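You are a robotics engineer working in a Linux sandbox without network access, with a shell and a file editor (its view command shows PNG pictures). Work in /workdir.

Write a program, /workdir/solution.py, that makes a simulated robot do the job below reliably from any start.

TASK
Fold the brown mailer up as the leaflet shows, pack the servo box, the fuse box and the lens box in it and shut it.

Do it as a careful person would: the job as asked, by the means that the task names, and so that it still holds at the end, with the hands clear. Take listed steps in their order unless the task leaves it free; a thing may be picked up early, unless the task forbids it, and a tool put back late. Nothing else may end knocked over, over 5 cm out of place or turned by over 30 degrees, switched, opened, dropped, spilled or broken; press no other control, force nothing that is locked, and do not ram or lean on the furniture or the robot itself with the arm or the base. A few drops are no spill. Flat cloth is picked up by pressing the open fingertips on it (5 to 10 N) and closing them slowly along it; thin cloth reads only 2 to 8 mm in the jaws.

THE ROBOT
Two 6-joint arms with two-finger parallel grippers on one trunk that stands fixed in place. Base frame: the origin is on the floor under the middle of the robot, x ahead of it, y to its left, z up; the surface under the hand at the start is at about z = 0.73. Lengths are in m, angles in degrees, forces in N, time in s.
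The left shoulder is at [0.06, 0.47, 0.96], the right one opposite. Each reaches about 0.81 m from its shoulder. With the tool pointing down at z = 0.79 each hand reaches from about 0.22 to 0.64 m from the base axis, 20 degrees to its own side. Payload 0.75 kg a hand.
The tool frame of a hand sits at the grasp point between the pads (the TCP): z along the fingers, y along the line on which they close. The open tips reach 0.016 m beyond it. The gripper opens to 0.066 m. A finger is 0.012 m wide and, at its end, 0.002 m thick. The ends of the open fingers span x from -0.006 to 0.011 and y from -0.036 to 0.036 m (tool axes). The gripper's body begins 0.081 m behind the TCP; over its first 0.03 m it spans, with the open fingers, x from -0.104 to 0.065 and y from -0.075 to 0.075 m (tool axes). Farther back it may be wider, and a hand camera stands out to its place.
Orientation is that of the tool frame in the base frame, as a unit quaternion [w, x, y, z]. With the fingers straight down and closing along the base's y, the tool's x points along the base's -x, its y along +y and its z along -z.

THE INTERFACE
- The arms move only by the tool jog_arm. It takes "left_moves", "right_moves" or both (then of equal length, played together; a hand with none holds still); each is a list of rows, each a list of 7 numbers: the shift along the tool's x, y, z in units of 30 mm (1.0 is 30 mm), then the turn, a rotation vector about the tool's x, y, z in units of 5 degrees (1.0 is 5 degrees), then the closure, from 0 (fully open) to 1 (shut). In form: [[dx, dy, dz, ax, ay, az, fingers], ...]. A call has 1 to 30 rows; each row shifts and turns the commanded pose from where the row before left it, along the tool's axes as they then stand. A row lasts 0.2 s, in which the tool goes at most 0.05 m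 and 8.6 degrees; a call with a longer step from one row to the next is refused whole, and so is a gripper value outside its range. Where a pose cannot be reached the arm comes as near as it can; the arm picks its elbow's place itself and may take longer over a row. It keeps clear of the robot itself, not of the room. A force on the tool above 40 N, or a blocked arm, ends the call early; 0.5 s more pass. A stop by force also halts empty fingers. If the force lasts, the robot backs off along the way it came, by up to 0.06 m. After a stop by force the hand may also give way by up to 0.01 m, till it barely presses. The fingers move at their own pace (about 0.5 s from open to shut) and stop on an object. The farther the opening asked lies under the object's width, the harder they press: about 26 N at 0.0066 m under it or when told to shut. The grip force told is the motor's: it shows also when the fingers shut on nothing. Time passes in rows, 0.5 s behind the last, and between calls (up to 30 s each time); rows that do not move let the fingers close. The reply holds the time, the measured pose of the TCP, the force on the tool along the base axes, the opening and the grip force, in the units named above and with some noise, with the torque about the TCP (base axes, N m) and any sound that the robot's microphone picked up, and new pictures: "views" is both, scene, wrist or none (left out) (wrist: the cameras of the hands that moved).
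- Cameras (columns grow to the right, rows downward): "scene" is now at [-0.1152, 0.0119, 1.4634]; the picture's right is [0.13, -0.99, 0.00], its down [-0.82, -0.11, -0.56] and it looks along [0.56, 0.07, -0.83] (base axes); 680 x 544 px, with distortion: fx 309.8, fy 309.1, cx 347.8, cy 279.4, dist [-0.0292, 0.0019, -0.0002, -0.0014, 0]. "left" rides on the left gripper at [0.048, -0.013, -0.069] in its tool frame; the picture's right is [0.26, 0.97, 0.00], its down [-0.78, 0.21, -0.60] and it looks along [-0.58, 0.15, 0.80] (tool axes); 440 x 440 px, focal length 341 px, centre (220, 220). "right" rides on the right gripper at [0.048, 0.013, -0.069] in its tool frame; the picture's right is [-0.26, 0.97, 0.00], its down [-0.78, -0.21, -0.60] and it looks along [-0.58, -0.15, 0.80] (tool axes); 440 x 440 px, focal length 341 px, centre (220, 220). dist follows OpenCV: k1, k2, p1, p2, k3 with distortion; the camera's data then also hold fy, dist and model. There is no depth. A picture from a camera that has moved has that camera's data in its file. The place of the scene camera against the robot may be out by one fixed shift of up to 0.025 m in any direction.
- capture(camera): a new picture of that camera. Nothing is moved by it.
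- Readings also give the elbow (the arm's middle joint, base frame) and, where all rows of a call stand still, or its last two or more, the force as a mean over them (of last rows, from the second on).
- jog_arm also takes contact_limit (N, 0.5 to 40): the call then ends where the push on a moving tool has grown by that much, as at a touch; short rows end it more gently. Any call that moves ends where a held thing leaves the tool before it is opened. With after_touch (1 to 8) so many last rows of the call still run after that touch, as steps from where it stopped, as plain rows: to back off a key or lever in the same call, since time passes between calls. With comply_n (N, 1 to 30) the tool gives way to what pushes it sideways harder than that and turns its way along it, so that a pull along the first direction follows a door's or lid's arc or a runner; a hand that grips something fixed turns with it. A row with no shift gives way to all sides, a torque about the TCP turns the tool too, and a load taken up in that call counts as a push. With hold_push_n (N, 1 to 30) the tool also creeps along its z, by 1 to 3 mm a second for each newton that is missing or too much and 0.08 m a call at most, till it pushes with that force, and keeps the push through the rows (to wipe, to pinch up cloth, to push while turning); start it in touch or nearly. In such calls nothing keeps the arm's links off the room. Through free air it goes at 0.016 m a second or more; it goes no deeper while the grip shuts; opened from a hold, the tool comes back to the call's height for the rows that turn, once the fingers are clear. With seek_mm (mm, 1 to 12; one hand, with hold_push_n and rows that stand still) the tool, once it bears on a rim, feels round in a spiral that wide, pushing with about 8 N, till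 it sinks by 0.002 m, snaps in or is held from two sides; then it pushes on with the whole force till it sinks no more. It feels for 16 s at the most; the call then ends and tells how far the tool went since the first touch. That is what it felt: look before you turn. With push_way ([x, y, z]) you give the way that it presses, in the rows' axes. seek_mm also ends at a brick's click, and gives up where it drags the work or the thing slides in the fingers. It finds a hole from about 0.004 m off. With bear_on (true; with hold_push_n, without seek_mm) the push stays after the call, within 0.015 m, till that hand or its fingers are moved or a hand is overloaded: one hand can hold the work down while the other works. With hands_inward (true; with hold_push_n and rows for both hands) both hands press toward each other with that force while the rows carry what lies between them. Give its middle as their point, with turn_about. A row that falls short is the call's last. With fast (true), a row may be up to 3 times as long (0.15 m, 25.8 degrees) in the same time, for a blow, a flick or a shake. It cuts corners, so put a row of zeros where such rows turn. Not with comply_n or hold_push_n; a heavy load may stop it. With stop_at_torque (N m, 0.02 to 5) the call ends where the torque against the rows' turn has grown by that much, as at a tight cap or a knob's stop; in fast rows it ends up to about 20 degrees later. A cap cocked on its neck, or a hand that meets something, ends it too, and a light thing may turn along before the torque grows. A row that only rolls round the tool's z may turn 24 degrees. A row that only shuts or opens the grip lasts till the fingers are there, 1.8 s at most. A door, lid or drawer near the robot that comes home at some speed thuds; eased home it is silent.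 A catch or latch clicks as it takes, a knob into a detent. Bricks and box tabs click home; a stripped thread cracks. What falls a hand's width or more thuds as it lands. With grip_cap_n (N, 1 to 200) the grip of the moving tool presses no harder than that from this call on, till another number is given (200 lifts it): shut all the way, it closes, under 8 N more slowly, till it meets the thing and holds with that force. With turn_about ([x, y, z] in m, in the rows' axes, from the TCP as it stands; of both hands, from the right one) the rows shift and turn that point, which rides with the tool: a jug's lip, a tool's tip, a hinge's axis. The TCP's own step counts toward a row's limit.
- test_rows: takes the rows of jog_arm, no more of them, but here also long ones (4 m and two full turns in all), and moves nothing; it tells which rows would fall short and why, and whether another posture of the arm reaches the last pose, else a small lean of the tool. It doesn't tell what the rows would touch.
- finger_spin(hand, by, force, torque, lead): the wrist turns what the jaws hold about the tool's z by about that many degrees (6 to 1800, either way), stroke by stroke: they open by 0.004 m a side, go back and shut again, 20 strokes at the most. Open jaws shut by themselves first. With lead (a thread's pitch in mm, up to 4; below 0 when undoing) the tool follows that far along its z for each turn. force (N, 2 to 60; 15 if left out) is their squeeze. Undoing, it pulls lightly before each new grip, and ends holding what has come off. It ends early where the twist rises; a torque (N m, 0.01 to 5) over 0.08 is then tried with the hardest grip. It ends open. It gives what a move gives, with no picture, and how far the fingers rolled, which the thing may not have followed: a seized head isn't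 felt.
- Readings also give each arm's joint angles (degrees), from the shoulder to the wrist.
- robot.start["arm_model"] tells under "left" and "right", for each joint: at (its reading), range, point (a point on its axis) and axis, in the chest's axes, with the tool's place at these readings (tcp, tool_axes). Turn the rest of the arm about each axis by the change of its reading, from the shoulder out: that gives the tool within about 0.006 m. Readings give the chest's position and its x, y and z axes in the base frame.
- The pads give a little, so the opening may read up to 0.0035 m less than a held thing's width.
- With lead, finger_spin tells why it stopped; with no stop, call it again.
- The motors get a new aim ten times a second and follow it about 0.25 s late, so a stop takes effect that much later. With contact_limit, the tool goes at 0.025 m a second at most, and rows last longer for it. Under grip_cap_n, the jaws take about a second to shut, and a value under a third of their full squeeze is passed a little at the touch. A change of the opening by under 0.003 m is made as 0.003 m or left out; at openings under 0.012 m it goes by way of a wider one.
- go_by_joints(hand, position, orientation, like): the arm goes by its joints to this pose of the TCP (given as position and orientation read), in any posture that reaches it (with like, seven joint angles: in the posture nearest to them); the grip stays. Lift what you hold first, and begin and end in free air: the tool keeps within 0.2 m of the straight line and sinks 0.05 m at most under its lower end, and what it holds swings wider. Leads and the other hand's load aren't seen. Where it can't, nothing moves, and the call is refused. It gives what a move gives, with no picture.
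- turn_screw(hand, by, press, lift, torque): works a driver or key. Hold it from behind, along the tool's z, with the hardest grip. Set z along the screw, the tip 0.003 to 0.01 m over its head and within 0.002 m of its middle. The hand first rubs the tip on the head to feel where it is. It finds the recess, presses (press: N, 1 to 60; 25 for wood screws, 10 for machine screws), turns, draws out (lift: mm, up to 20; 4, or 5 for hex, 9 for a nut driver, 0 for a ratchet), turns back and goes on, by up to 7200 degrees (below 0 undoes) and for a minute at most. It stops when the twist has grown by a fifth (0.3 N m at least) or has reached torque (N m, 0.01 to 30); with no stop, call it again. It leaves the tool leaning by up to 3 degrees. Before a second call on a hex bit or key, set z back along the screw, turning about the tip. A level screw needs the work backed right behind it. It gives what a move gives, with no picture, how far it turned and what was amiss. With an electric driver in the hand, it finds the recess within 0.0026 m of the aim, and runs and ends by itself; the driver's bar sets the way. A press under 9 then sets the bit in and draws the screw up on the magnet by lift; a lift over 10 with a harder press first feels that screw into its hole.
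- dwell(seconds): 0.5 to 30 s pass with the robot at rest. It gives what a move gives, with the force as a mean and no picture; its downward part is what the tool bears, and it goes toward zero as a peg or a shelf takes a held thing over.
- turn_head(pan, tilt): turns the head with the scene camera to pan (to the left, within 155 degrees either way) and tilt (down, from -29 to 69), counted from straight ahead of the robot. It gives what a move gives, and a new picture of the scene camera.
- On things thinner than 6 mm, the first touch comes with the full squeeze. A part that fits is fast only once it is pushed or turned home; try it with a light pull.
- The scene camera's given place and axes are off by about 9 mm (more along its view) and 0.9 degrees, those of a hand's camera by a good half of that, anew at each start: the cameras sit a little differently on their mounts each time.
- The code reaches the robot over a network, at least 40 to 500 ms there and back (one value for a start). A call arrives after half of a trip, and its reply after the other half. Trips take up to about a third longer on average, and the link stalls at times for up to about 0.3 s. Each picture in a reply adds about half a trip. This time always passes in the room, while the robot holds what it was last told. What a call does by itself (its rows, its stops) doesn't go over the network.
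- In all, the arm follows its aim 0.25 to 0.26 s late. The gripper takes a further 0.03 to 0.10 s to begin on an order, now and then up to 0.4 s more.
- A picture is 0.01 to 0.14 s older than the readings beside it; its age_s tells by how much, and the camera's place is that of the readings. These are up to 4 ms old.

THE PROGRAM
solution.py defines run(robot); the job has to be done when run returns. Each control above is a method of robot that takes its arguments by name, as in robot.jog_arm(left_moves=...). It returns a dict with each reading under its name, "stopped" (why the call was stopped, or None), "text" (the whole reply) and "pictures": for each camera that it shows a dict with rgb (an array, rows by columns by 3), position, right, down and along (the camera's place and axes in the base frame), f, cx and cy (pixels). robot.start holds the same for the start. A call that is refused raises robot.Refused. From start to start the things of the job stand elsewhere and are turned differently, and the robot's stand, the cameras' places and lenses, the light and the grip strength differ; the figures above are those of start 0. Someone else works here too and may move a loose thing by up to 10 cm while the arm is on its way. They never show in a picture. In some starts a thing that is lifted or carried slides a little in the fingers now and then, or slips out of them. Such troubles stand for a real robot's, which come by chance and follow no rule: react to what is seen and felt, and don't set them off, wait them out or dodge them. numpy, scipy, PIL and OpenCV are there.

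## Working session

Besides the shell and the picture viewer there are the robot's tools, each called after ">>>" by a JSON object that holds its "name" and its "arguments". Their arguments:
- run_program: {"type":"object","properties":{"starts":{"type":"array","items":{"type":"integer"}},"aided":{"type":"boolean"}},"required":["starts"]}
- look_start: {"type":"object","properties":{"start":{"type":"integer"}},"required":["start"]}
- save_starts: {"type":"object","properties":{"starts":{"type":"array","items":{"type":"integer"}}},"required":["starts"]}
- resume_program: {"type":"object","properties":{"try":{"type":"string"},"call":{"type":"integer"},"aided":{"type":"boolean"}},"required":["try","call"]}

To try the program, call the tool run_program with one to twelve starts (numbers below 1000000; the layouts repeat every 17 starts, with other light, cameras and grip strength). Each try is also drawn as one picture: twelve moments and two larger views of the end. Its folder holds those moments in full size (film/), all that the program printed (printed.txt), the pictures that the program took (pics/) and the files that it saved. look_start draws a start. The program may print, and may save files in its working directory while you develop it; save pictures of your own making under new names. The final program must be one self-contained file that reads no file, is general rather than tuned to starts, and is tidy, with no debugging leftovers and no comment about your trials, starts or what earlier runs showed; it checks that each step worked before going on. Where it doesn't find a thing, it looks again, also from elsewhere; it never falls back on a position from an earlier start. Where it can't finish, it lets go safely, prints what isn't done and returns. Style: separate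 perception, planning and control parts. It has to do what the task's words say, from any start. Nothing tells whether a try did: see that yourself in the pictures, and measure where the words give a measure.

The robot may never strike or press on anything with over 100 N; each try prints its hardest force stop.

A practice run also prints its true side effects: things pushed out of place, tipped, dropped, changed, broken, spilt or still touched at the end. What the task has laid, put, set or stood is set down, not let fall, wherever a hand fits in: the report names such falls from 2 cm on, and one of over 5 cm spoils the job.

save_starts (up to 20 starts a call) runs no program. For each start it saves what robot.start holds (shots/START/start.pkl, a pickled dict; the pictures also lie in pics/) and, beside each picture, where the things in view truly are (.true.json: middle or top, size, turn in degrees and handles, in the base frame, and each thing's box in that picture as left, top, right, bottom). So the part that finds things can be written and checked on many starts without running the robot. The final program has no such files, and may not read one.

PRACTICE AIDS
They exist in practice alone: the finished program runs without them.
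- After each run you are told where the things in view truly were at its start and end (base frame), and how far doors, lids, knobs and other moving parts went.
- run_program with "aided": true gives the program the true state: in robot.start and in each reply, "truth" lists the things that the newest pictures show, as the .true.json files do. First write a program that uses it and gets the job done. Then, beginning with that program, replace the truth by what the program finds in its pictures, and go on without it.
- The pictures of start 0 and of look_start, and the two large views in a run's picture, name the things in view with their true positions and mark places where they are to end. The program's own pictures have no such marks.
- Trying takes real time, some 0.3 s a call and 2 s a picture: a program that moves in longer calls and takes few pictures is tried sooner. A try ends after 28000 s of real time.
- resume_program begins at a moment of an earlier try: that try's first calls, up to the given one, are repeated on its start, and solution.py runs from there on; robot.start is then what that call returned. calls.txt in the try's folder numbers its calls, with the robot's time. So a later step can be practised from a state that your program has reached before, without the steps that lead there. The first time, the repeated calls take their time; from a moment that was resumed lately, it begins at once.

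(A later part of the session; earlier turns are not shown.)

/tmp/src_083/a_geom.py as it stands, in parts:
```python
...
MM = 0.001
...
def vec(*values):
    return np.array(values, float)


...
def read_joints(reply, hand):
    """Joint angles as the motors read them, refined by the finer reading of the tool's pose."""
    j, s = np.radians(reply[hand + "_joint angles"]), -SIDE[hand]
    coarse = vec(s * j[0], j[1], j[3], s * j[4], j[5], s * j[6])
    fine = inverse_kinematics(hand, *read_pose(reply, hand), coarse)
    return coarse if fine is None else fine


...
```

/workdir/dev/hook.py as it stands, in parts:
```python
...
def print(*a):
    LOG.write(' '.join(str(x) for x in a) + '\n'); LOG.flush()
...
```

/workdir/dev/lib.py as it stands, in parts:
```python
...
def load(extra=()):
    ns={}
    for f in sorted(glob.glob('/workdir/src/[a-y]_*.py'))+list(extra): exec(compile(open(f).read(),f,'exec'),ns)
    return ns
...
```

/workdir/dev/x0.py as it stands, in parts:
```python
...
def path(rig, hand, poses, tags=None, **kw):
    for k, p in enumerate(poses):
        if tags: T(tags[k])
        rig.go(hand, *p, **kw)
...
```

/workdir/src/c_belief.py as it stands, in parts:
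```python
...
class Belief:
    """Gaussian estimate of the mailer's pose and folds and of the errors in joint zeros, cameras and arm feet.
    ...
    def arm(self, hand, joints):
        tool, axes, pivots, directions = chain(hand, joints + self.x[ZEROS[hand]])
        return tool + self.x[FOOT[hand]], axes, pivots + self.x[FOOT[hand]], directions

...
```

```bash
cd /workdir; cat > dev/T <<'E'
#!/usr/bin/env python3
"""T run n: unusual lines of the reply text of call n"""
import sys,glob,pickle
log=pickle.load(open(sorted(glob.glob(f'/workdir/runs/{sys.argv[1]}*'))[0]+'/log.pkl','rb'))
for e in log:
    if e['n'] in map(int,sys.argv[2:]):
        print(e['n'],[l for l in e['reply']['text'].split('\n') if not l.startswith(('time','left_','right_','chest','head pan'))], e['reply']['left_joint angles'], e['reply']['right_joint angles'])
E
chmod +x dev/T; dev/T 084_start7 245; grep -h "bend [lr]:-[789]" runs/084*/log.txt | grep tuck | cut -c1-120; echo; awk '/STEP fold and lock/{f=1} f' runs/084_start8/log.txt | cut -c1-150 | sed -n 9,18p;  echo;  W=125 dev/S 084_start11 | tail -12
```

```text
245 ["right hand out of reach, approached as far as the arm can: row 20 (row 20: the arm would meet the robot's body; short by 0.006 m and 0.0 degrees)", "right joints allow a turn about the tool's z of: [120.0, 0.0]"] [50.9, 32.2, 0.0, 119.2, 86.2, 18.2, 63.5] [63.8, 4.9, 0.0, 130.0, 18.2, 30.1, 50.9]
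#252 by_the_tuck/bend l:-88,55,107 e0,-0,1 F2,-1,4 w0.0/20 | M282,26,3 b=136 l=13 lw=2 ri=23
#214 by_the_tuck/bend l:-87,55,108 e1,1,2 F1,4,8 w0.0/24 | M268,-23,4 b=136 l=13 t=3 lw=2 rt=-4 ri=10
#249 by_the_tuck/bend l:-86,56,111 e-1,1,1 F1,-1,4 w0.0/25 | M274,68,0 b=136 l=12 lw=2 ri=15
#198 by_the_tuck/bend l:-83,56,110 e2,1,-0 F2,-0,4 w0.0/26 | M272,-15,3 b=136 l=12 lw=2 rt=-4 ri=10
#184 by_the_tuck/bend l:-87,57,108 e-0,2,0 F1,-0,5 w0.0/26 | M271,0,3 b=136 l=13 lw=2 rt=-3 ri=11
#245 by_the_tuck/bend r:-87,-55,108 e4,-0,6 F4,1,4 w0.0/24 | M273,-76,-1 b=137 l=13 li=20 rw=2 !! right hand out of reac
#301 by_the_tuck/bend r:-90,-56,107 e0,-1,4 F3,1,4 w0.0/24 | M175,-85,0,t40 b=116 l=4 li=23 !! right hand out of reach, 
#234 by_the_tuck/bend l:-84,55,110 e5,0,6 F3,2,11 w0.0/17 | M256,8,0 b=135 l=12 t=7 lw=2 ri=24

#427 stand_walls/hold_front/press r:-62,-40,44 e-4,1,-1 F1,2,14 w2.9/21 | M384,15,0 f=86 b=62 lfe=92 lbe=86 li=25 rfe=93
#428 approach/travel/retire l:0,183,80 e-1,-0,4 F6,-3,-4 w65.9/0 | M384,15,0 f=85 b=62 lfe=92 lbe=86 li=25 rfe=93
#429 stand_walls/approach/travel l:176,66,174 e-5,-3,2 F-27,11,1 w0.0/14 | M384,15,0 f=86 b=61 lfe=92 rfe=93 ri=21
#431 LOOK first_wall/stand_walls/approach left 1.1s dP1.1,0.9,0.1 f=89~4(86)! b=63~1(61)! unseen {'left'} 
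#432 first_wall/stand_walls/approach l:177,63,177 e-11,8,44 F-0,0,5 w0.0/0 | M383,15,0 f=87 b=61 lfe=92 rfe=93 ri=21 !! stopped in row 3 (left hand): 
While trying to lock the left wall: a move was cut short (stopped in row 3 (left hand): the force on the tool passed its limit at 46 N (the readings a
#433 let_go/grip l:178,62,182 e1,-1,5 F7,-4,-2 w9.9/0 | M383,15,0 f=88 b=61 lfe=92 rfe=93 ri=21
#434 let_go l:177,62,204 e-0,-1,15 F-2,0,-4 w9.9/0 | M383,15,0 f=88 b=61 lfe=92 rfe=93 ri=21
#435 let_go/back_out l:180,106,244 e1,1,12 F16,-6,2 w9.9/0 | M383,15,0 f=88 b=61 lfe=92 lbe=86 rfe=93 ri=21
#436 let_go/travel l:-112,387,210 e5,4,-3 F5,-3,1 w65.9/0 | M382,16,0 f=89 b=61 lfe=92 lbe=86 rfe=93 ri=21

== 201 t=410 fold the back part M281,69,-2 li=28
== 201 t=410 fold the left wing part M281,69,-2 li=28
== 242 t=503 fold the back part M273,68,0 b=38 lw=2 ri=15
== 259 t=579 STEP raise the front wall M274,68,0 b=80 lw=2 ri=15
== 263 t=592 fold the front part M274,68,0 b=80 ri=15
== 263 t=592 tow the mailer M274,68,0 b=80 ri=15
== 314 t=688 fold the front part M379,66,0 b=76 ri=15
== 329 t=723 fold the front part M379,65,0 b=76 ri=15
== 343 t=749 fold the front part M379,65,0 b=75 li=27 ri=15
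== 358 t=777 fold the front part M379,65,0 f=18 b=75 li=27 ri=15
== 374 t=807 fold the front part M379,65,0 f=31 b=75 ri=15
RESULT STOPPED in raise the front wall: fold the front part t=807 cpu=90 M379,65,0 f=31 b=75 ri=15
```

```bash
cd /workdir; dev/L 084_start11 305 358 120 | grep -v "travel\|near\|LOOK" | cut -c1-120 | head -32; W=125 dev/S 084_start0 | sed -n 4,42p
```

```text
#305 lift/nip/press l:-86,-35,2 e-2,1,-2 F3,-6,6 w65.3/0 | M379,66,0 b=76 ri=15
#306 lift/nip/press l:-86,-35,2 e-2,2,-2 F5,-11,13 w65.8/1 | M379,66,0 b=76 ri=15
#307 lift/nip l:-87,-30,3 e-4,4,-1 F5,-9,9 w60.4/2 | M379,66,0 b=76 ri=15
#308 lift/nip/grip l:-88,-29,3 e-5,5,-2 F4,-6,10 w55.6/6 | M379,66,0 b=76 ri=15
#309 lift/nip l:-69,-29,11 e5,6,-14 F-2,1,12 w21.3/0 | M379,66,0 b=76 ri=15
#310 lift/nip l:-87,-34,26 e-1,1,0 F4,-6,-4 w66.0/0 | M379,66,0 b=76 ri=15
== 314 t=688 fold the front part M379,66,0 b=76 ri=15
#319 lift/nip/approach l:-88,-34,15 e-2,1,3 F-2,5,4 w66.0/0 | M379,66,0 b=76 ri=15
#320 lift/nip/land l:-85,-36,6 e-1,-0,2 F-2,3,2 w66.0/0 | M379,66,0 b=76 ri=15
#321 lift/nip/press l:-86,-34,2 e-2,2,-2 F3,-6,7 w65.8/0 | M379,66,0 b=76 ri=15
#322 lift/nip/press l:-87,-32,2 e-2,3,-2 F3,-6,15 w66.0/0 | M379,66,0 b=76 ri=15
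#323 lift/nip l:-86,-31,2 e-2,4,-2 F5,-8,13 w60.9/3 | M379,66,0 b=76 ri=15
#324 lift/nip/grip l:-87,-31,2 e-3,4,-2 F4,-8,14 w58.7/5 | M379,66,0 b=76 ri=15
#325 lift/nip l:-69,-30,13 e6,5,-13 F1,-3,8 w30.1/0 | M379,66,0 b=76 ri=15
#326 lift/nip l:-88,-34,27 e-2,1,1 F5,-5,-5 w66.0/0 | M379,65,0 b=76 ri=15
== 329 t=723 fold the front part M379,65,0 b=76 ri=15
#333 lift/nip/approach l:-87,-34,13 e-1,1,1 F-2,5,4 w66.0/0 | M379,65,0 b=76 ri=15
#334 lift/nip/land l:-87,-36,5 e-2,0,1 F-3,4,4 w66.0/0 | M379,65,0 b=76 ri=15
#335 lift/nip/press l:-89,-34,2 e-4,2,-2 F3,-4,5 w65.8/0 | M379,65,0 b=76 ri=15
#336 lift/nip/press l:-89,-33,2 e-4,3,-2 F6,-8,13 w66.0/0 | M379,65,0 b=76 ri=15
#337 lift/nip l:-88,-31,2 e-5,3,-2 F2,-3,14 w60.7/2 | M379,65,0 b=76 ri=15
#338 lift/nip/grip l:-87,-31,2 e-4,4,-2 F1,-3,16 w57.3/8 | M379,66,0 b=76 ri=15
#339 lift/nip l:-69,-30,13 e6,5,-13 F1,-2,12 w28.8/0 | M379,66,0 b=76 ri=15
#340 lift/nip l:-88,-35,26 e-2,0,1 F5,-5,-5 w66.0/0 | M379,65,0 b=75 ri=15
== 343 t=749 fold the front part M379,65,0 b=75 li=27 ri=15
#347 lift/nip/approach l:-88,-32,14 e-2,3,1 F-3,6,3 w66.0/0 | M379,65,0 b=75 ri=15
#348 lift/nip/land l:-87,-36,4 e-3,2,-0 F-2,4,4 w66.0/0 | M379,65,0 b=75 ri=15
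#349 lift/nip/press l:-87,-35,2 e-3,3,-2 F2,-2,7 w66.0/0 | M379,65,0 b=75 ri=15
#350 lift/nip/press l:-87,-35,2 e-3,3,-2 F2,-2,18 w66.0/0 | M379,65,0 b=75 ri=15
#351 lift/nip l:-87,-32,2 e-4,3,-2 F6,-8,8 w60.4/2 | M379,65,0 b=75 ri=15
#352 lift/nip/grip l:-88,-31,3 e-4,4,-1 F4,-7,9 w55.9/5 | M379,65,0 b=75 ri=15
#353 lift/nip l:-78,-30,22 e-4,4,-3 F-8,10,26 w55.0/10 | M379,65,0 f=42 b=75 ri=15
== 42 t=86 STEP lay the blank out within reach M343,106,-1 
== 42 t=86 tow the blank M343,106,-1 
== 54 t=109 move the boxes out of the way M343,106,-1 
== 93 t=190 tow the blank M293,23,-1 
== 151 t=328 STEP lift the edges of the side walls M285,14,0 
== 151 t=328 fold the right inner part M285,14,0 
== 171 t=371 fold the right inner part M288,27,0 ri=14
== 189 t=414 fold the left inner part M288,32,0 ri=28
== 205 t=452 STEP raise the back wall M290,27,0 li=20 ri=28
== 205 t=452 fold the back part M290,27,0 li=20 ri=28
== 205 t=452 fold the left wing part M290,27,0 li=20 ri=28
== 245 t=554 fold the back part M281,26,3 b=38 lw=2 ri=23
== 262 t=638 STEP raise the front wall M282,26,3 b=80 lw=2 ri=23
== 266 t=652 fold the front part M282,26,3 b=80 ri=23
== 266 t=652 tow the mailer M282,26,3 b=80 ri=23
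== 315 t=745 fold the front part M386,15,0 b=75 li=19 ri=23
== 329 t=776 fold the front part M386,16,1 b=75 li=18 ri=23
== 344 t=808 fold the front part M386,16,1 f=19 b=75 ri=23
== 360 t=848 fold the front part M386,16,1 f=31 b=75 lw=2 ri=23
== 380 t=906 STEP turn the ears in M397,15,-2 f=77 b=75 ri=23
== 380 t=906 fold the left back ear part M397,15,-2 f=77 b=75 ri=23
== 395 t=956 fold the left front ear part M397,15,-2 f=77 b=64 lbe=89 ri=23
== 413 t=1024 fold the right back ear part M396,15,-2 f=67 b=65 lfe=97 lbe=89 ri=23
== 439 t=1115 fold the right front ear part M396,14,-2 f=67 b=66 lfe=97 lbe=89 li=18
== 458 t=1193 STEP fold and lock the side walls M396,14,-2 f=65 b=66 lfe=97 lbe=89 li=18 rfe=96 rbe=87
== 458 t=1193 lock the left wall M396,14,-2 f=65 b=66 lfe=97 lbe=89 li=18 rfe=96 rbe=87
While trying to lock the left wall: no free view of the front part.
== 488 t=1276 lock the left wall M398,14,-2 f=78 lfe=97 li=18 ri=23
While trying to lock the left wall: no free view of the front part.
== 510 t=1323 lock the left wall M403,12,-1 f=78 lfe=97 li=18 ri=23
While trying to lock the left wall: no free view of the front part.
RESULT STOPPED in fold and lock the side walls: could not lock the left wall t=1391 cpu=203 M410,10,1 f=78 lfe=96 li=18 ri=23
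```

```bash
cd /workdir; cat > /tmp/t.py <<'E'
import sys; sys.path.insert(0,'/workdir/dev')
from lib import *
for run in sorted(glob.glob('/workdir/runs/084*')):
    log=pickle.load(open(run+'/log.pkl','rb')); print(run[-8:])
    for i,e in enumerate(log):
        if e['tag'].endswith(('lift/nip/grip')) and e['arms']:
            h=list(e['arms'])[0]; b=Belief(); b.x=e['x']; r=e['reply']
            P,A=b.arm(h,read_joints(r,h))[:2]; w=r[h+'_gripper_width']; out=[]
            for s in (1,-1):
                c=np.array([P+A@vec(x*MM,s*w/2,17*MM) for x in (-4,7.5)]); c=(c-b.origin)@b.axes; c=c[np.argmin(c[:,2])]
                out.append(f"({c[0]*1000:.1f},{c[2]*1000:.1f})")
            f=[log[i+k]['truth']['front wall']['now'] for k in (-4,-2,0,1,3)]
            print(' ',e['n'],f'w{w*1000:.1f}/{r[h+"_finger_force"]:.0f}',*out,f'-> w{log[i+1]["reply"][h+"_gripper_width"]*1000:.1f}', 'front',f)
E
OMP_NUM_THREADS=1 python3 /tmp/t.py
```

```text
4_start0
  310 w59.8/6 (-55.5,0.1) (-115.3,-1.3) -> w17.4 front [0.1, 0.1, 0.3, 0.2, 0.4]
  324 w59.5/4 (-56.6,0.4) (-116.1,-0.9) -> w20.7 front [0.4, 0.4, 0.6, 3.1, 3.2]
  338 w60.5/7 (-55.4,0.0) (-115.9,-1.2) -> w55.5 front [3.2, 3.3, 3.4, 43.3, 19.1]
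  353 w56.9/5 (-54.6,0.1) (-111.5,-1.2) -> w50.4 front [19.1, 19.1, 19.2, 63.6, 30.9]
4_start1
  300 w62.3/7 (-54.3,1.9) (-116.6,0.4) -> w57.8 front [-0.0, 0.0, 0.2, 42.3, 11.8]
  318 w59.5/7 (-56.1,1.6) (-115.6,0.4) -> w55.1 front [10.7, 10.7, 11.1, 51.9, 23.3]
_start11
  308 w55.6/6 (-60.3,0.7) (-115.9,-0.5) -> w21.3 front [0.1, 0.1, 0.3, 0.0, 0.0]
  324 w58.7/5 (-57.4,0.6) (-116.0,-0.5) -> w30.1 front [0.0, 0.0, 0.5, 0.0, 0.0]
  338 w57.3/8 (-58.3,0.6) (-115.6,-0.6) -> w28.8 front [0.0, 0.0, 0.3, 1.1, 1.6]
  352 w55.9/5 (-59.6,1.0) (-115.5,-0.4) -> w55.0 front [1.6, 1.6, 1.9, 42.2, 18.1]
  367 w54.4/7 (-57.7,0.8) (-112.1,-0.3) -> w50.5 front [18.1, 18.1, 18.0, 63.2, 30.6]
_start13
  267 w59.4/7 (-55.4,2.1) (-114.7,0.3) -> w57.1 front [0.1, 0.1, 0.1, 40.0, 16.1]
  282 w57.8/4 (-54.6,2.1) (-112.3,0.4) -> w53.1 front [16.1, 16.1, 16.2, 58.5, 27.4]
4_start4
  254 w56.6/6 (-59.5,2.2) (-116.1,0.8) -> w54.8 front [0.1, 0.1, 0.3, 40.5, 14.4]
  269 w56.0/4 (-57.6,2.1) (-113.6,0.5) -> w53.6 front [14.4, 14.4, 15.7, 56.5, 25.9]
4_start7
4_start8
  293 w58.7/6 (-56.8,2.1) (-115.5,0.8) -> w19.6 front [0.2, 0.2, 0.3, 2.3, 2.6]
  307 w58.0/4 (-57.4,2.2) (-115.4,1.0) -> w55.4 front [2.7, 2.7, 2.8, 42.9, 18.6]
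  322 w54.0/6 (-57.0,2.1) (-111.0,1.2) -> w50.4 front [18.6, 18.6, 19.1, 63.6, 30.5]
```

```bash
cd /workdir; dev/L 084_start0 156 168 120 | grep -v "travel\|near\|LOOK"; awk '/STEP fold and lock/{f=1} f' runs/084_start1/log.txt | grep -v "near\|let_go" | sed 's/first_wall\///; s/stand_walls/sw/; s/ lfe=.*rbe=[0-9]*//' | cut -c1-150 | head -75
```

```text
#156 lift_edge/nip/approach r:-1,-189,10 e-1,-1,0 F1,1,3 w66.0/0 | M285,14,0 
#157 lift_edge/nip/land r:-1,-188,1 e-1,-1,-1 F-3,-4,3 w66.0/0 | M285,14,0 
#158 lift_edge/nip/press r:-0,-188,-0 e-1,-1,-2 F0,2,7 w65.3/0 | M285,14,0 
#159 lift_edge/nip/press r:-1,-188,-0 e-1,-1,-2 F1,2,12 w65.3/0 | M285,14,0 
#160 lift_edge/nip r:-1,-188,0 e-1,-3,-2 F-1,-2,17 w59.4/3 | M284,12,0 
#161 lift_edge/nip/grip r:-1,-188,0 e-1,-3,-2 F-1,-3,18 w59.2/7 | M284,12,0 
#162 lift_edge/nip r:-1,-179,22 e-1,-2,-3 F-6,-12,22 w56.9/6 | M285,12,0 rt=4 ri=42
#163 lift_edge/nip r:-1,-179,12 e-1,4,-3 F1,1,-1 w37.8/0 | M286,15,0 ri=15 !! stopped in row 5 (right hand): the held th
#164 lift_edge/nip/take_up_again | M286,15,0 ri=15
#165 lift_edge/nip/take_up_again | M285,14,0 ri=15
#166 lift_edge/nip r:-4,-184,7 e-3,-2,-7 F4,6,-3 w0.0/7 | M285,13,0 ri=13
#167 lift_edge/nip r:1,-188,24 e1,-0,1 F4,6,-4 w65.7/0 | M288,27,0 ri=14
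== 422 t=968 STEP fold and lock the side walls M374,-21,0 f=69 b=64 lfe=97 lbe=88 li=28 rfe=97
== 422 t=968 lock the left wall M374,-21,0 f=69 b=64 lfe=97 lbe=88 li=28 rfe=97
#423 hold_front/approach/travel r:-57,-50,108 e0,1,-0 F5,6,-3 w53.0/0 | M374,-21,0 f=69 b=64
#425 LOOK sw/hold_front/approach right 0.8s dP6.6,2.8,-0.2 
#426 sw/hold_front/approach r:-58,-42,69 e-1,0,-1 F-4,-4,2 w53.0/0 | M374,-21,0 f=69 b=64
#427 sw/hold_front/land r:-59,-42,43 e-2,0,-2 F1,2,2 w53.0/0 | M374,-21,0 f=69 b=64
#428 sw/hold_front/grip r:-58,-42,43 e-1,1,-2 F1,1,5 w2.4/33 | M374,-21,0 f=90 b=64
#429 sw/hold_front/press r:-58,-42,43 e-1,1,-2 F2,3,7 w2.4/33 | M374,-21,0 f=90 b=64
#430 sw/hold_front/press r:-59,-42,43 e-1,1,-2 F-0,4,14 w2.4/33 | M374,-21,0 f=89 b=64
#431 approach/travel/retire l:-0,186,76 e0,1,1 F4,-3,-3 w66.0/0 | M374,-21,0 f=89 b=64
#432 sw/approach/travel l:179,71,173 e-1,2,-1 F-12,6,0 w0.0/24 | M374,-21,0 f=89 b=60 ri=14
#434 LOOK sw/approach left 1.0s dP6.4,3.0,0.1 f=88~4 b=63~1(60)! unseen {'left'} 
#435 sw/approach/travel l:190,70,165 e-0,1,1 F-11,4,0 w0.0/25 | M374,-21,0 f=89 b=60 lfe=97 rfe=97 ri=14
#437 LOOK sw/approach left 1.0s dP6.7,3.0,0.2 f=89~4 unseen {'left'} 
#438 sw/approach l:191,52,132 e-3,-3,5 F-14,8,3 w0.0/24 | M374,-21,0 f=89 b=60 lfe=97 rfe=97 ri=14
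#439 sw l:69,55,182 e-1,-0,1 F8,-5,-2 w0.0/24 | M374,-21,0 f=89 b=89 lfe=97 rfe=97 ri=14
#440 sw l:146,56,160 e-0,1,-0 F-9,5,0 w0.0/25 | M374,-22,0 f=89 b=80 lfe=97 rfe=97 ri=14
#441 measure/visit_vantage/travel l:-24,103,189 e-0,-1,29 F1,0,2 w65.7/0 | M374,-22,0 f=89 b=80 lfe=97 rfe=97 ri=14
#442 measure/visit_vantage/travel l:-26,104,158 e-2,-1,-2 F1,-1,2 w65.7/0 | M374,-22,0 f=89 b=80 lfe=97 lbe=88 rfe=97
#444 LOOK sw/measure left 4.3s dP7.1,3.6,0.0 missed ['t']
#445 measure/visit_vantage/travel l:-104,29,159 e-2,1,-1 F4,-7,-2 w65.7/0 | M374,-22,0 f=90 b=80 ri=14
#447 LOOK sw/measure left 2.5s dP6.3,3.2,0.0 rbe=85~1(88)! 
#448 fold_wall/approach/travel l:-22,259,76 e-1,-15,4 F5,-1,-3 w39.7/0 | M374,-22,0 f=90 b=80
#449 fold_wall/approach/travel l:-20,274,74 e0,0,2 F5,-2,-4 w39.7/0 | M374,-22,0 f=90 b=80
#451 LOOK fold_wall/approach left 1.1s dP5.7,2.4,0.3 rbe=85~1(88)! 
#452 fold_wall/approach l:-23,233,9 e-3,0,0 F-3,2,3 w39.7/0 | M374,-22,0 f=90 b=80
#453 fold_wall l:-22,211,10 e-2,-1,0 F-4,2,4 w39.7/0 | M374,-22,0 f=90 b=80
#454 fold_wall l:-21,209,17 e-1,0,-0 F-1,2,-4 w39.8/1 | M374,-22,0 f=90 b=80
#455 fold_wall l:-21,205,24 e-1,0,1 F-1,2,-4 w39.7/1 | M374,-22,0 f=90 b=80
#456 fold_wall l:-18,208,11 e1,10,-1 F-7,15,9 w40.0/1 | M375,-25,-1 f=91 b=80
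#457 fold_wall l:-15,208,4 e4,16,-3 F-8,18,9 w40.0/1 | M376,-27,-1 f=92 b=80
#458 fold_wall l:-13,195,25 e6,11,5 F1,12,5 w39.8/0 | M376,-29,-2 f=92 b=80
#459 fold_wall l:-23,170,39 e-2,-3,2 F0,3,-6 w39.7/0 | M376,-29,-2 f=92 b=79
#460 fold_wall l:-18,164,55 e-2,-2,1 F1,3,-4 w39.6/0 | M376,-29,-2 f=92 b=79
#461 fold_wall l:-12,151,70 e-1,-1,2 F-0,2,-4 w36.5/0 | M376,-29,-2 f=92 b=79
#462 fold_wall l:-4,121,83 e-4,-1,-0 F-4,6,3 w36.9/0 | M376,-29,-2 f=92 b=79
#463 fold_wall l:3,84,85 e-5,-2,-1 F-3,6,3 w33.8/0 | M376,-29,-2 f=92 b=79
#464 fold_wall l:8,113,81 e-1,-2,1 F4,-6,-3 w33.8/0 | M376,-29,-2 f=92 b=79
#465 fold_wall l:9,137,66 e0,1,2 F0,-2,2 w33.8/0 | M376,-29,-2 f=92 b=79
#466 fold_wall l:6,118,69 e-3,-4,0 F-3,6,2 w33.8/0 | M376,-29,-2 f=92 b=79
#467 fold_wall l:4,103,70 e-6,-5,-1 F-3,5,2 w33.8/0 | M376,-29,-2 f=92 b=79
#469 LOOK fold_wall left 5.5s dP5.6,2.6,0.3 t=-1~3 lw=2~4 lt=8~9(-1)! li=34~9(41)! rfe=96~5 rbe=85~5(88)! rw=-1~5 ri=14~3 
#470 fold_wall l:1,99,65 e-8,-4,-6 F-4,6,3 w33.8/0 | M376,-28,-2 f=92 b=79 lfe=97 lbe=88 lo=7 li=41 rfe=97
#471 fold_wall l:1,105,56 e-8,6,-12 F-2,5,2 w33.8/0 | M376,-28,-1 f=92 b=79 lfe=97 lbe=88 lo=7 li=41 rfe=97
#472 fold_wall l:6,108,54 e-2,10,-12 F-3,6,2 w33.8/0 | M376,-28,-1 f=91 b=79 lfe=97 lbe=88 lo=7 li=41 rfe=97
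#473 fold_wall l:9,111,52 e1,15,-11 F-4,6,1 w33.8/0 | M376,-28,-1 f=91 b=79 lfe=97 lbe=88 lo=7 li=41 rfe=97
#474 fold_wall l:10,109,52 e2,15,-9 F-4,7,2 w33.8/0 | M376,-28,-1 f=91 b=79 lfe=97 lbe=88 lo=7 li=41 rfe=97
#475 fold_wall l:11,107,52 e4,13,-5 F-4,6,1 w33.8/0 | M376,-28,-1 f=91 b=79 lfe=97 lbe=88 lo=7 li=41 rfe=97
#476 fold_wall l:12,100,46 e4,10,-4 F-4,6,2 w36.9/0 | M376,-28,-1 f=91 b=79 lfe=97 lbe=88 lo=7 li=41 rfe=97
#477 fold_wall l:10,94,38 e3,7,-2 F-3,6,2 w36.9/0 | M376,-28,-1 f=91 b=79 lfe=97 lbe=88 lo=7 li=41 rfe=97
#478 fold_wall l:10,89,26 e2,5,-1 F-2,6,3 w36.9/0 | M376,-28,-1 f=91 b=79 lfe=97 lbe=88 lo=7 li=41 rfe=97
#479 fold_wall l:10,85,14 e2,2,1 F-3,4,2 w36.9/0 | M376,-28,-1 f=91 b=79 lfe=97 lbe=88 lo=7 li=41 rfe=97
#480 fold_wall/pinch_wall l:9,79,15 e1,-2,3 F-3,6,3 w27.8/0 | M376,-28,-1 f=91 b=79 lfe=97 lbe=90 lo=7 li=41 rfe=97
#481 fold_wall/pinch_wall l:8,87,15 e-0,3,3 F-0,-3,-1 w2.1/33 | M377,-28,-2 f=91 b=80 lfe=95 lbe=94 lo=7 li=41 rfe=97
#482 fold_wall/pinch_wall l:8,90,15 e-0,-0,3 F0,-6,-0 w1.9/33 | M377,-28,-2 f=91 b=80 lfe=92 lbe=92 lo=7 li=41 rfe=97
#483 fold_wall/pinch_wall/press l:8,90,15 e-0,0,3 F-2,0,8 w1.8/33 | M377,-28,-2 f=91 b=80 lfe=91 lbe=91 lo=7 li=41 rfe=97
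#484 fold_wall/pinch_wall/press l:5,92,9 e-3,2,-3 F2,-3,8 w2.0/33 | M377,-28,-2 f=91 b=87 lfe=89 lbe=88 lo=7 li=41 rfe=97
#485 travel/retire/grip r:-55,-37,45 e3,-2,-0 F-0,-1,-3 w22.6/0 | M377,-28,-2 f=82 b=89 lfe=89 lbe=88 lo=7 li=41 rfe=97
#486 approach/travel/retire r:-57,-63,118 e-0,-2,-2 F4,4,-4 w22.6/0 | M377,-28,-1 f=82 b=89 lfe=88 lbe=88 lo=7 li=41 rfe=97
#487 hold_back/approach/travel r:-40,-88,91 e-50,0,-6 F-2,-2,2 w30.5/0 | M377,-28,-1 f=82 b=89 lfe=88 lbe=88 lo=7 li=41 rfe=97
#488 hold_back/approach/travel r:1,-96,92 e-16,-5,-7 F-2,-4,2 w30.5/0 | M378,-28,-1 f=82 b=90 lfe=88 lbe=88 lo=7 li=41 rfe=97
#489 hold_back/approach/travel r:19,-89,100 e-1,1,-1 F-1,-3,1 w30.5/0 | M378,-28,-1 f=82 b=90 lfe=88 lbe=88 lo=7 li=41 rfe=97
#491 LOOK fold_wall/hold_back/approach right 7.6s dP4.9,2.7,-0.2 t=-0~4 lfe=90~5 lbe=90~5 lw=2~7 lo=3~3(7)! lt=9~7(-1)! li=36~7(41)! ri=15~3 
#492 fold_wall/hold_back/approach r:19,-90,66 e-0,0,0 F0,1,2 w30.5/0 | M378,-28,-1 f=82 b=91
#493 fold_wall/hold_back/land r:18,-93,29 e-1,-3,-2 F-3,-5,3 w30.5/0 | M378,-28,-1 f=81 b=91 ri=15
#494 fold_wall/hold_back/grip r:18,-90,29 e-2,-0,-2 F-2,-2,1 w1.8/33 | M377,-28,-1 f=81 b=91 ri=15
#495 fold_wall/hold_back r:18,-90,29 e-1,-0,-2 F1,2,7 w1.8/33 | M377,-28,-1 f=81 b=91 ri=15
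#496 fold_wall/lock_wall l:3,93,5 e-4,4,-7 F1,-3,14 w1.9/33 | M377,-28,-1 f=81 b=92 ri=15
#497 fold_wall/lock_wall l:3,93,5 e-4,4,-7 F2,-3,22 w2.0/33 | M377,-28,-1 f=81 b=92 ri=15
#498 fold_wall/lock_wall l:3,93,6 e-4,3,-6 F-2,1,-1 w1.9/33 | M377,-28,-1 f=81 b=92 ri=15
#499 fold_wall/lock_wall/grip l:9,89,14 e1,0,2 F-1,0,-5 w29.9/0 | M377,-28,-1 f=81 b=92
#500 fold_wall/lock_wall/back_out l:-21,89,77 e-0,-0,1 F4,-6,-4 w29.9/0 | M377,-28,-1 f=81 b=92 ri=15
#501 fold_wall/lock_wall l:1,90,76 e1,1,-0 F-4,6,0 w3.9/0 | M377,-28,-1 f=81 b=92 ri=15
#502 fold_wall/lock_wall/land l:-2,88,65 e-1,1,0 F1,-1,2 w3.9/0 | M377,-28,-1 f=81 b=92
#503 fold_wall/lock_wall/press l:-9,94,51 e-7,6,-13 F1,0,3 w3.9/0 | M377,-28,-1 f=81 b=92
```

```bash
cd /workdir; dev/L 084_start1 452 462 200 | sed 's/first_wall\///; s/ [lr][fb]e=[0-9]*//g' | cut -c1-150; echo; grep -n "fold_wall l" runs/079_start4/log.txt | head -12 | sed 's/first_wall\///; s/ [lr][fb]e=[0-9]*//g' | cut -c1-150; grep -n "fold_wall [lr]" runs/078_start0/log.txt | head -10 | sed 's/first_wall\///; s/ [lr][fb]e=[0-9]*//g' | cut -c1-150
```

```text
#452 fold_wall/approach l:-23,233,9 e-3,0,0 F-3,2,3 w39.7/0 | M374,-22,0 f=90 b=80 li=28
#453 fold_wall l:-22,211,10 e-2,-1,0 F-4,2,4 w39.7/0 | M374,-22,0 f=90 b=80 li=28
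#454 fold_wall l:-21,209,17 e-1,0,-0 F-1,2,-4 w39.8/1 | M374,-22,0 f=90 b=80 li=29
#455 fold_wall l:-21,205,24 e-1,0,1 F-1,2,-4 w39.7/1 | M374,-22,0 f=90 b=80 lt=2 li=34
#456 fold_wall l:-18,208,11 e1,10,-1 F-7,15,9 w40.0/1 | M375,-25,-1 f=91 b=80 li=26
#457 fold_wall l:-15,208,4 e4,16,-3 F-8,18,9 w40.0/1 | M376,-27,-1 f=92 b=80 li=19
#458 fold_wall l:-13,195,25 e6,11,5 F1,12,5 w39.8/0 | M376,-29,-2 f=92 b=80 li=42
#459 fold_wall l:-23,170,39 e-2,-3,2 F0,3,-6 w39.7/0 | M376,-29,-2 f=92 b=79 lo=11 lt=7 li=46
#460 fold_wall l:-18,164,55 e-2,-2,1 F1,3,-4 w39.6/0 | M376,-29,-2 f=92 b=79 lo=16 lt=11 li=57
#461 fold_wall l:-12,151,70 e-1,-1,2 F-0,2,-4 w36.5/0 | M376,-29,-2 f=92 b=79 lo=24 lt=12 li=65
#462 fold_wall l:-4,121,83 e-4,-1,-0 F-4,6,3 w36.9/0 | M376,-29,-2 f=92 b=79 lo=24 lt=11 li=72

380:#422 fold_wall l:-0,216,7 e-0,2,0 F-4,3,3 w40.0/1 | M374,3,0 f=74 b=75 li=20 ri=18
381:#423 fold_wall l:-0,212,13 e-0,2,0 F2,0,-5 w40.0/0 | M374,3,0 f=74 b=75 li=24 ri=18
382:#424 fold_wall l:-0,206,24 e-0,1,1 F-0,2,-5 w39.8/0 | M374,3,0 f=74 b=75 lo=3 lt=5 li=30 ri=18
383:#425 fold_wall l:2,201,12 e2,2,2 F-2,4,4 w40.0/0 | M374,3,0 f=74 b=75 lt=4 li=31 ri=18
384:#426 fold_wall l:-0,194,9 e-0,1,1 F-4,4,3 w40.0/0 | M374,3,0 f=74 b=75 lo=4 lt=6 li=32 ri=18
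385:#427 fold_wall l:-1,183,22 e-1,-1,2 F3,-1,-7 w40.0/0 | M374,3,0 f=74 b=75 lo=10 lt=7 li=34 ri=18
386:#428 fold_wall l:-2,172,39 e-2,-2,2 F-1,3,-5 w40.0/0 | M374,2,0,t1 f=74 b=76 lo=15 lt=9 li=36
387:#429 fold_wall l:-4,165,54 e-2,-1,1 F5,-1,-6 w40.0/0 | M374,2,0,t2 f=74 b=76 lo=29 lt=8 li=34 ro=3
388:#430 fold_wall l:-4,151,69 e-2,-1,1 F0,2,-4 w36.8/0 | M374,2,0,t3 f=74 b=76 lo=46 lt=7 li=32 ro=3
389:#431 fold_wall l:2,120,84 e-1,-2,1 F-2,6,2 w36.8/0 | M374,2,0,t2 f=74 b=76 lw=6 lo=73 lt=6 li=31 ro=3
390:#432 fold_wall l:8,89,85 e-0,3,-1 F-3,7,2 w33.6/0 | M374,2,0,t1 f=74 b=76 lw=6 lo=93 lt=8 li=33
391:#433 fold_wall l:9,114,83 e0,-1,3 F3,-6,-2 w33.8/0 | M374,2,0 f=74 b=76 lw=6 lo=82 lt=4 li=28
549:#589 fold_wall l:0,217,7 e0,2,-1 F-5,3,4 w39.8/0 | M397,43,2 f=62 b=75 li=16 ri=15
550:#590 fold_wall l:0,212,7 e0,0,-1 F1,2,-5 w39.8/0 | M397,39,2 f=60 b=74 li=17 ri=15
551:#591 fold_wall l:-2,204,22 e-2,-1,-0 F4,1,-5 w39.8/0 | M395,34,2,t1 f=59 b=73 lo=2 li=20 ri=15
552:#592 fold_wall l:-2,198,11 e-2,-1,1 F-4,2,5 w39.8/0 | M395,27,2 f=59 b=73 li=20 ri=15
553:#593 fold_wall l:-2,192,7 e-2,-1,0 F-5,2,4 w39.8/0 | M396,22,2 f=59 b=73 li=19 ri=15
554:#594 fold_wall l:-4,181,22 e-3,-3,2 F5,-1,-6 w39.8/0 | M397,13,3,t1 f=59 b=73 lo=3 li=19 ri=15
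555:#595 fold_wall l:-5,169,40 e-4,-5,2 F0,2,-6 w39.8/0 | M397,2,3,t4 f=59 b=72 lo=3 li=20 ro=2 ri=15
556:#596 fold_wall l:-8,161,55 e-5,-5,1 F5,-1,-4 w39.8/0 | M395,-10,4,t6 f=59 b=72 lo=3 li=20 ro=2
557:#597 fold_wall l:-8,148,69 e-5,-4,1 F-1,1,-5 w36.8/0 | M395,-24,3 f=59 b=72 li=20
558:#598 fold_wall l:-2,119,82 e-5,-3,-0 F-2,3,-2 w36.8/0 | M395,-24,3 f=59 b=72 lw=5 li=20
```

```bash
cd /workdir; for s in 0 1 4 7 8 13; do echo "-- $s"; grep FALSE runs/084_start$s/log.txt | sed 's/ [a-z]*=[-0-9]*~[0-9]*\( \|$\)/ /g; s/ [a-z]*=[-0-9]*~[0-9]*\( \|$\)/ /g' | cut -c1-150; done
```

```text
-- 0
#377 LOOK curl/measure left 2.5s dP-5.3,-0.7,0.1 lbe=5~1(-1)! FALSE 
#488 LOOK   0.3s dP-3.8,-0.2,-0.1 f=88~1(78)! FALSE 
#510 LOOK   0.2s dP-3.0,0.3,0.2 f=89~1(78)! FALSE 
#539 LOOK   0.3s dP-3.1,0.3,-0.5 f=89~1(78)! FALSE 
-- 1
#205 LOOK by_the_wing/measure left 5.0s dP6.9,2.7,0.2 lw=-1~1(2)! rt=0~0(-4)! ri=4~1(11)! FALSE 
#208 LOOK by_the_wing/measure left 5.3s dP6.2,3.4,0.4 rt=0~0(-4)! ri=3~1(11)! FALSE 
#262 LOOK tow/bear_on/approach left 0.8s dP5.3,3.4,0.5 ri=8~1(14)! FALSE unseen {'left'} 
#530 LOOK first_wall/stand_walls/measure left 1.0s dP4.2,3.1,0.3 rfe=92~2(97)! rbe=89~2(95)! FALSE rw=-6~3(0)! ri=11~2(15)! 
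#533 LOOK first_wall/stand_walls/measure left 5.6s dP6.8,2.9,0.0 rfe=94~1(97)! rbe=89~1(95)! FALSE rw=-7~3(0)! ri=11~2(15)! missed ['t']
#537 LOOK first_wall/stand_walls/measure left 4.3s dP6.1,2.8,0.4 rw=-8~2(0)! FALSE missed ['t']
#540 LOOK first_wall/stand_walls/measure left 1.6s dP6.1,3.1,0.1 rw=-8~2(0)! FALSE 
-- 4
#416 LOOK   0.3s dP6.6,-1.0,0.3 f=89~1(81)! FALSE li=14~1(17)! rw=-3~1(0)! 
#438 LOOK   0.3s dP7.8,-1.7,-0.5 f=89~1(81)! FALSE li=14~1(17)! rw=-3~1(0)! 
-- 7
#238 LOOK by_the_wing/measure right 5.7s dP4.8,2.9,-0.2 li=48~2(20)! FALSE 
#259 LOOK anchor/bear_on/approach left 15.3s dP101.1,10.4,-0.6 b=59~14(117)! FALSE lbe=3~2(-1)! li=20~2(23)! rw=2~1(-1)! unseen {'scene', 'left'} miss
#270 LOOK by_the_tuck/bend/approach right 6.9s dP105.0,10.9,-0.5 b=117~2(77)! FALSE lbe=3~2(-1)! li=20~5(23)! rw=2~1(-1)! unseen {'scene', 'right'} mi
#273 LOOK by_the_tuck/bend/approach right 8.7s dP101.4,10.4,-0.9 b=77~2(116)! FALSE lbe=3~2(-1)! li=20~5(23)! rw=2~2(-1)! unseen {'scene', 'right'} mi
#276 LOOK by_the_tuck/bend/approach right 5.8s dP107.4,10.4,1.4 b=116~2(76)! FALSE lbe=3~2(-1)! li=20~5(23)! rw=2~2(-1)! unseen {'scene', 'right'} mis
-- 8
#443 LOOK   0.4s dP3.6,-0.4,0.1 f=89~4(72)! FALSE 
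#466 LOOK   0.4s dP3.0,0.2,0.1 f=89~4(72)! FALSE 
#489 LOOK   0.4s dP2.4,0.2,0.2 f=88~4(72)! FALSE 
-- 13
#409 LOOK   0.4s dP5.6,0.3,0.4 f=89~1(81)! FALSE 
#431 LOOK   0.3s dP5.2,0.4,0.4 f=89~1(81)! FALSE 
#460 LOOK   0.3s dP5.6,0.4,0.2 f=90~1(81)! FALSE rw=-2~1(0)! 
```

```bash
cd /workdir; wc -l src/*.py; ls runs | tail -10; cat dev/mk.py; cat dev/S dev/L dev/T
```

```text
   165 src/a_geom.py
   119 src/b_model.py
   472 src/c_belief.py
    81 src/d_table.py
   236 src/f_plan.py
   210 src/g_poses.py
   178 src/h_layout.py
   194 src/k_control.py
   355 src/m_skills.py
   504 src/n_job.py
  2514 total
083_start4
083_start7
083_start8
084_start0
084_start1
084_start11
084_start13
084_start4
084_start7
084_start8
#!/usr/bin/env python3
"""mk.py [UPTO [run call]...] [NAME=value...] | final: src (+ hook) -> solution.py"""
import sys,glob,zlib,base64,pickle,py_compile
src=''.join(open(f).read() for f in sorted(glob.glob('/workdir/src/[a-y]_*.py')))
if sys.argv[1:2]==['final']:
    open('/workdir/solution.py','w').write(src); py_compile.compile('/workdir/solution.py',doraise=True); sys.exit()
opts=[a for a in sys.argv[1:] if '=' in a]; args=[a for a in sys.argv[1:] if '=' not in a]
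states={}; upto=int(args[0]) if args else 99
for run,n in zip(args[1::2],args[2::2]):
    d=sorted(glob.glob('/workdir/runs/'+run+'*'))[0]; raw=open(f'{d}/state_{n}.pkl','rb').read(); s=pickle.loads(raw)
    t=s.get('time') or next(e for e in pickle.load(open(d+'/log.pkl','rb')) if e['n']==int(n))['reply']['time']
    states[float(t)]=base64.b64encode(zlib.compress(raw)).decode(); print('resume',d.split('/')[-1],'call',s['calls'],'t',t)
open('/workdir/solution.py','w').write(src+f'\nSTATES={states!r}\nUPTO={upto}\n'+open('/workdir/dev/hook.py').read()+'\n'.join(opts)+'\n')
py_compile.compile('/workdir/solution.py',doraise=True)
#!/bin/bash
# S run...: summary of runs
for r in "$@"; do d=$(ls -d /workdir/runs/$r* | head -1); echo "--- $(basename $d)"; grep -E '^(==|While|RESULT|Traceback|[A-Za-z]*Error)' $d/log.txt | cut -c1-${W:-170}; done
#!/bin/bash
# L run [from [to [width]]]: log of a run
d=$(ls -d /workdir/runs/$1* | head -1)
awk -v a=${2:-0} -v b=${3:-99999} '/^#/{n=substr($1,2)+0} n>=a && n<=b' $d/log.txt | cut -c1-${4:-200}
#!/usr/bin/env python3
"""T run n: unusual lines of the reply text of call n"""
import sys,glob,pickle
log=pickle.load(open(sorted(glob.glob(f'/workdir/runs/{sys.argv[1]}*'))[0]+'/log.pkl','rb'))
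for e in log:
    if e['n'] in map(int,sys.argv[2:]):
        print(e['n'],[l for l in e['reply']['text'].split('\n') if not l.startswith(('time','left_','right_','chest','head pan'))], e['reply']['left_joint angles'], e['reply']['right_joint angles'])
```

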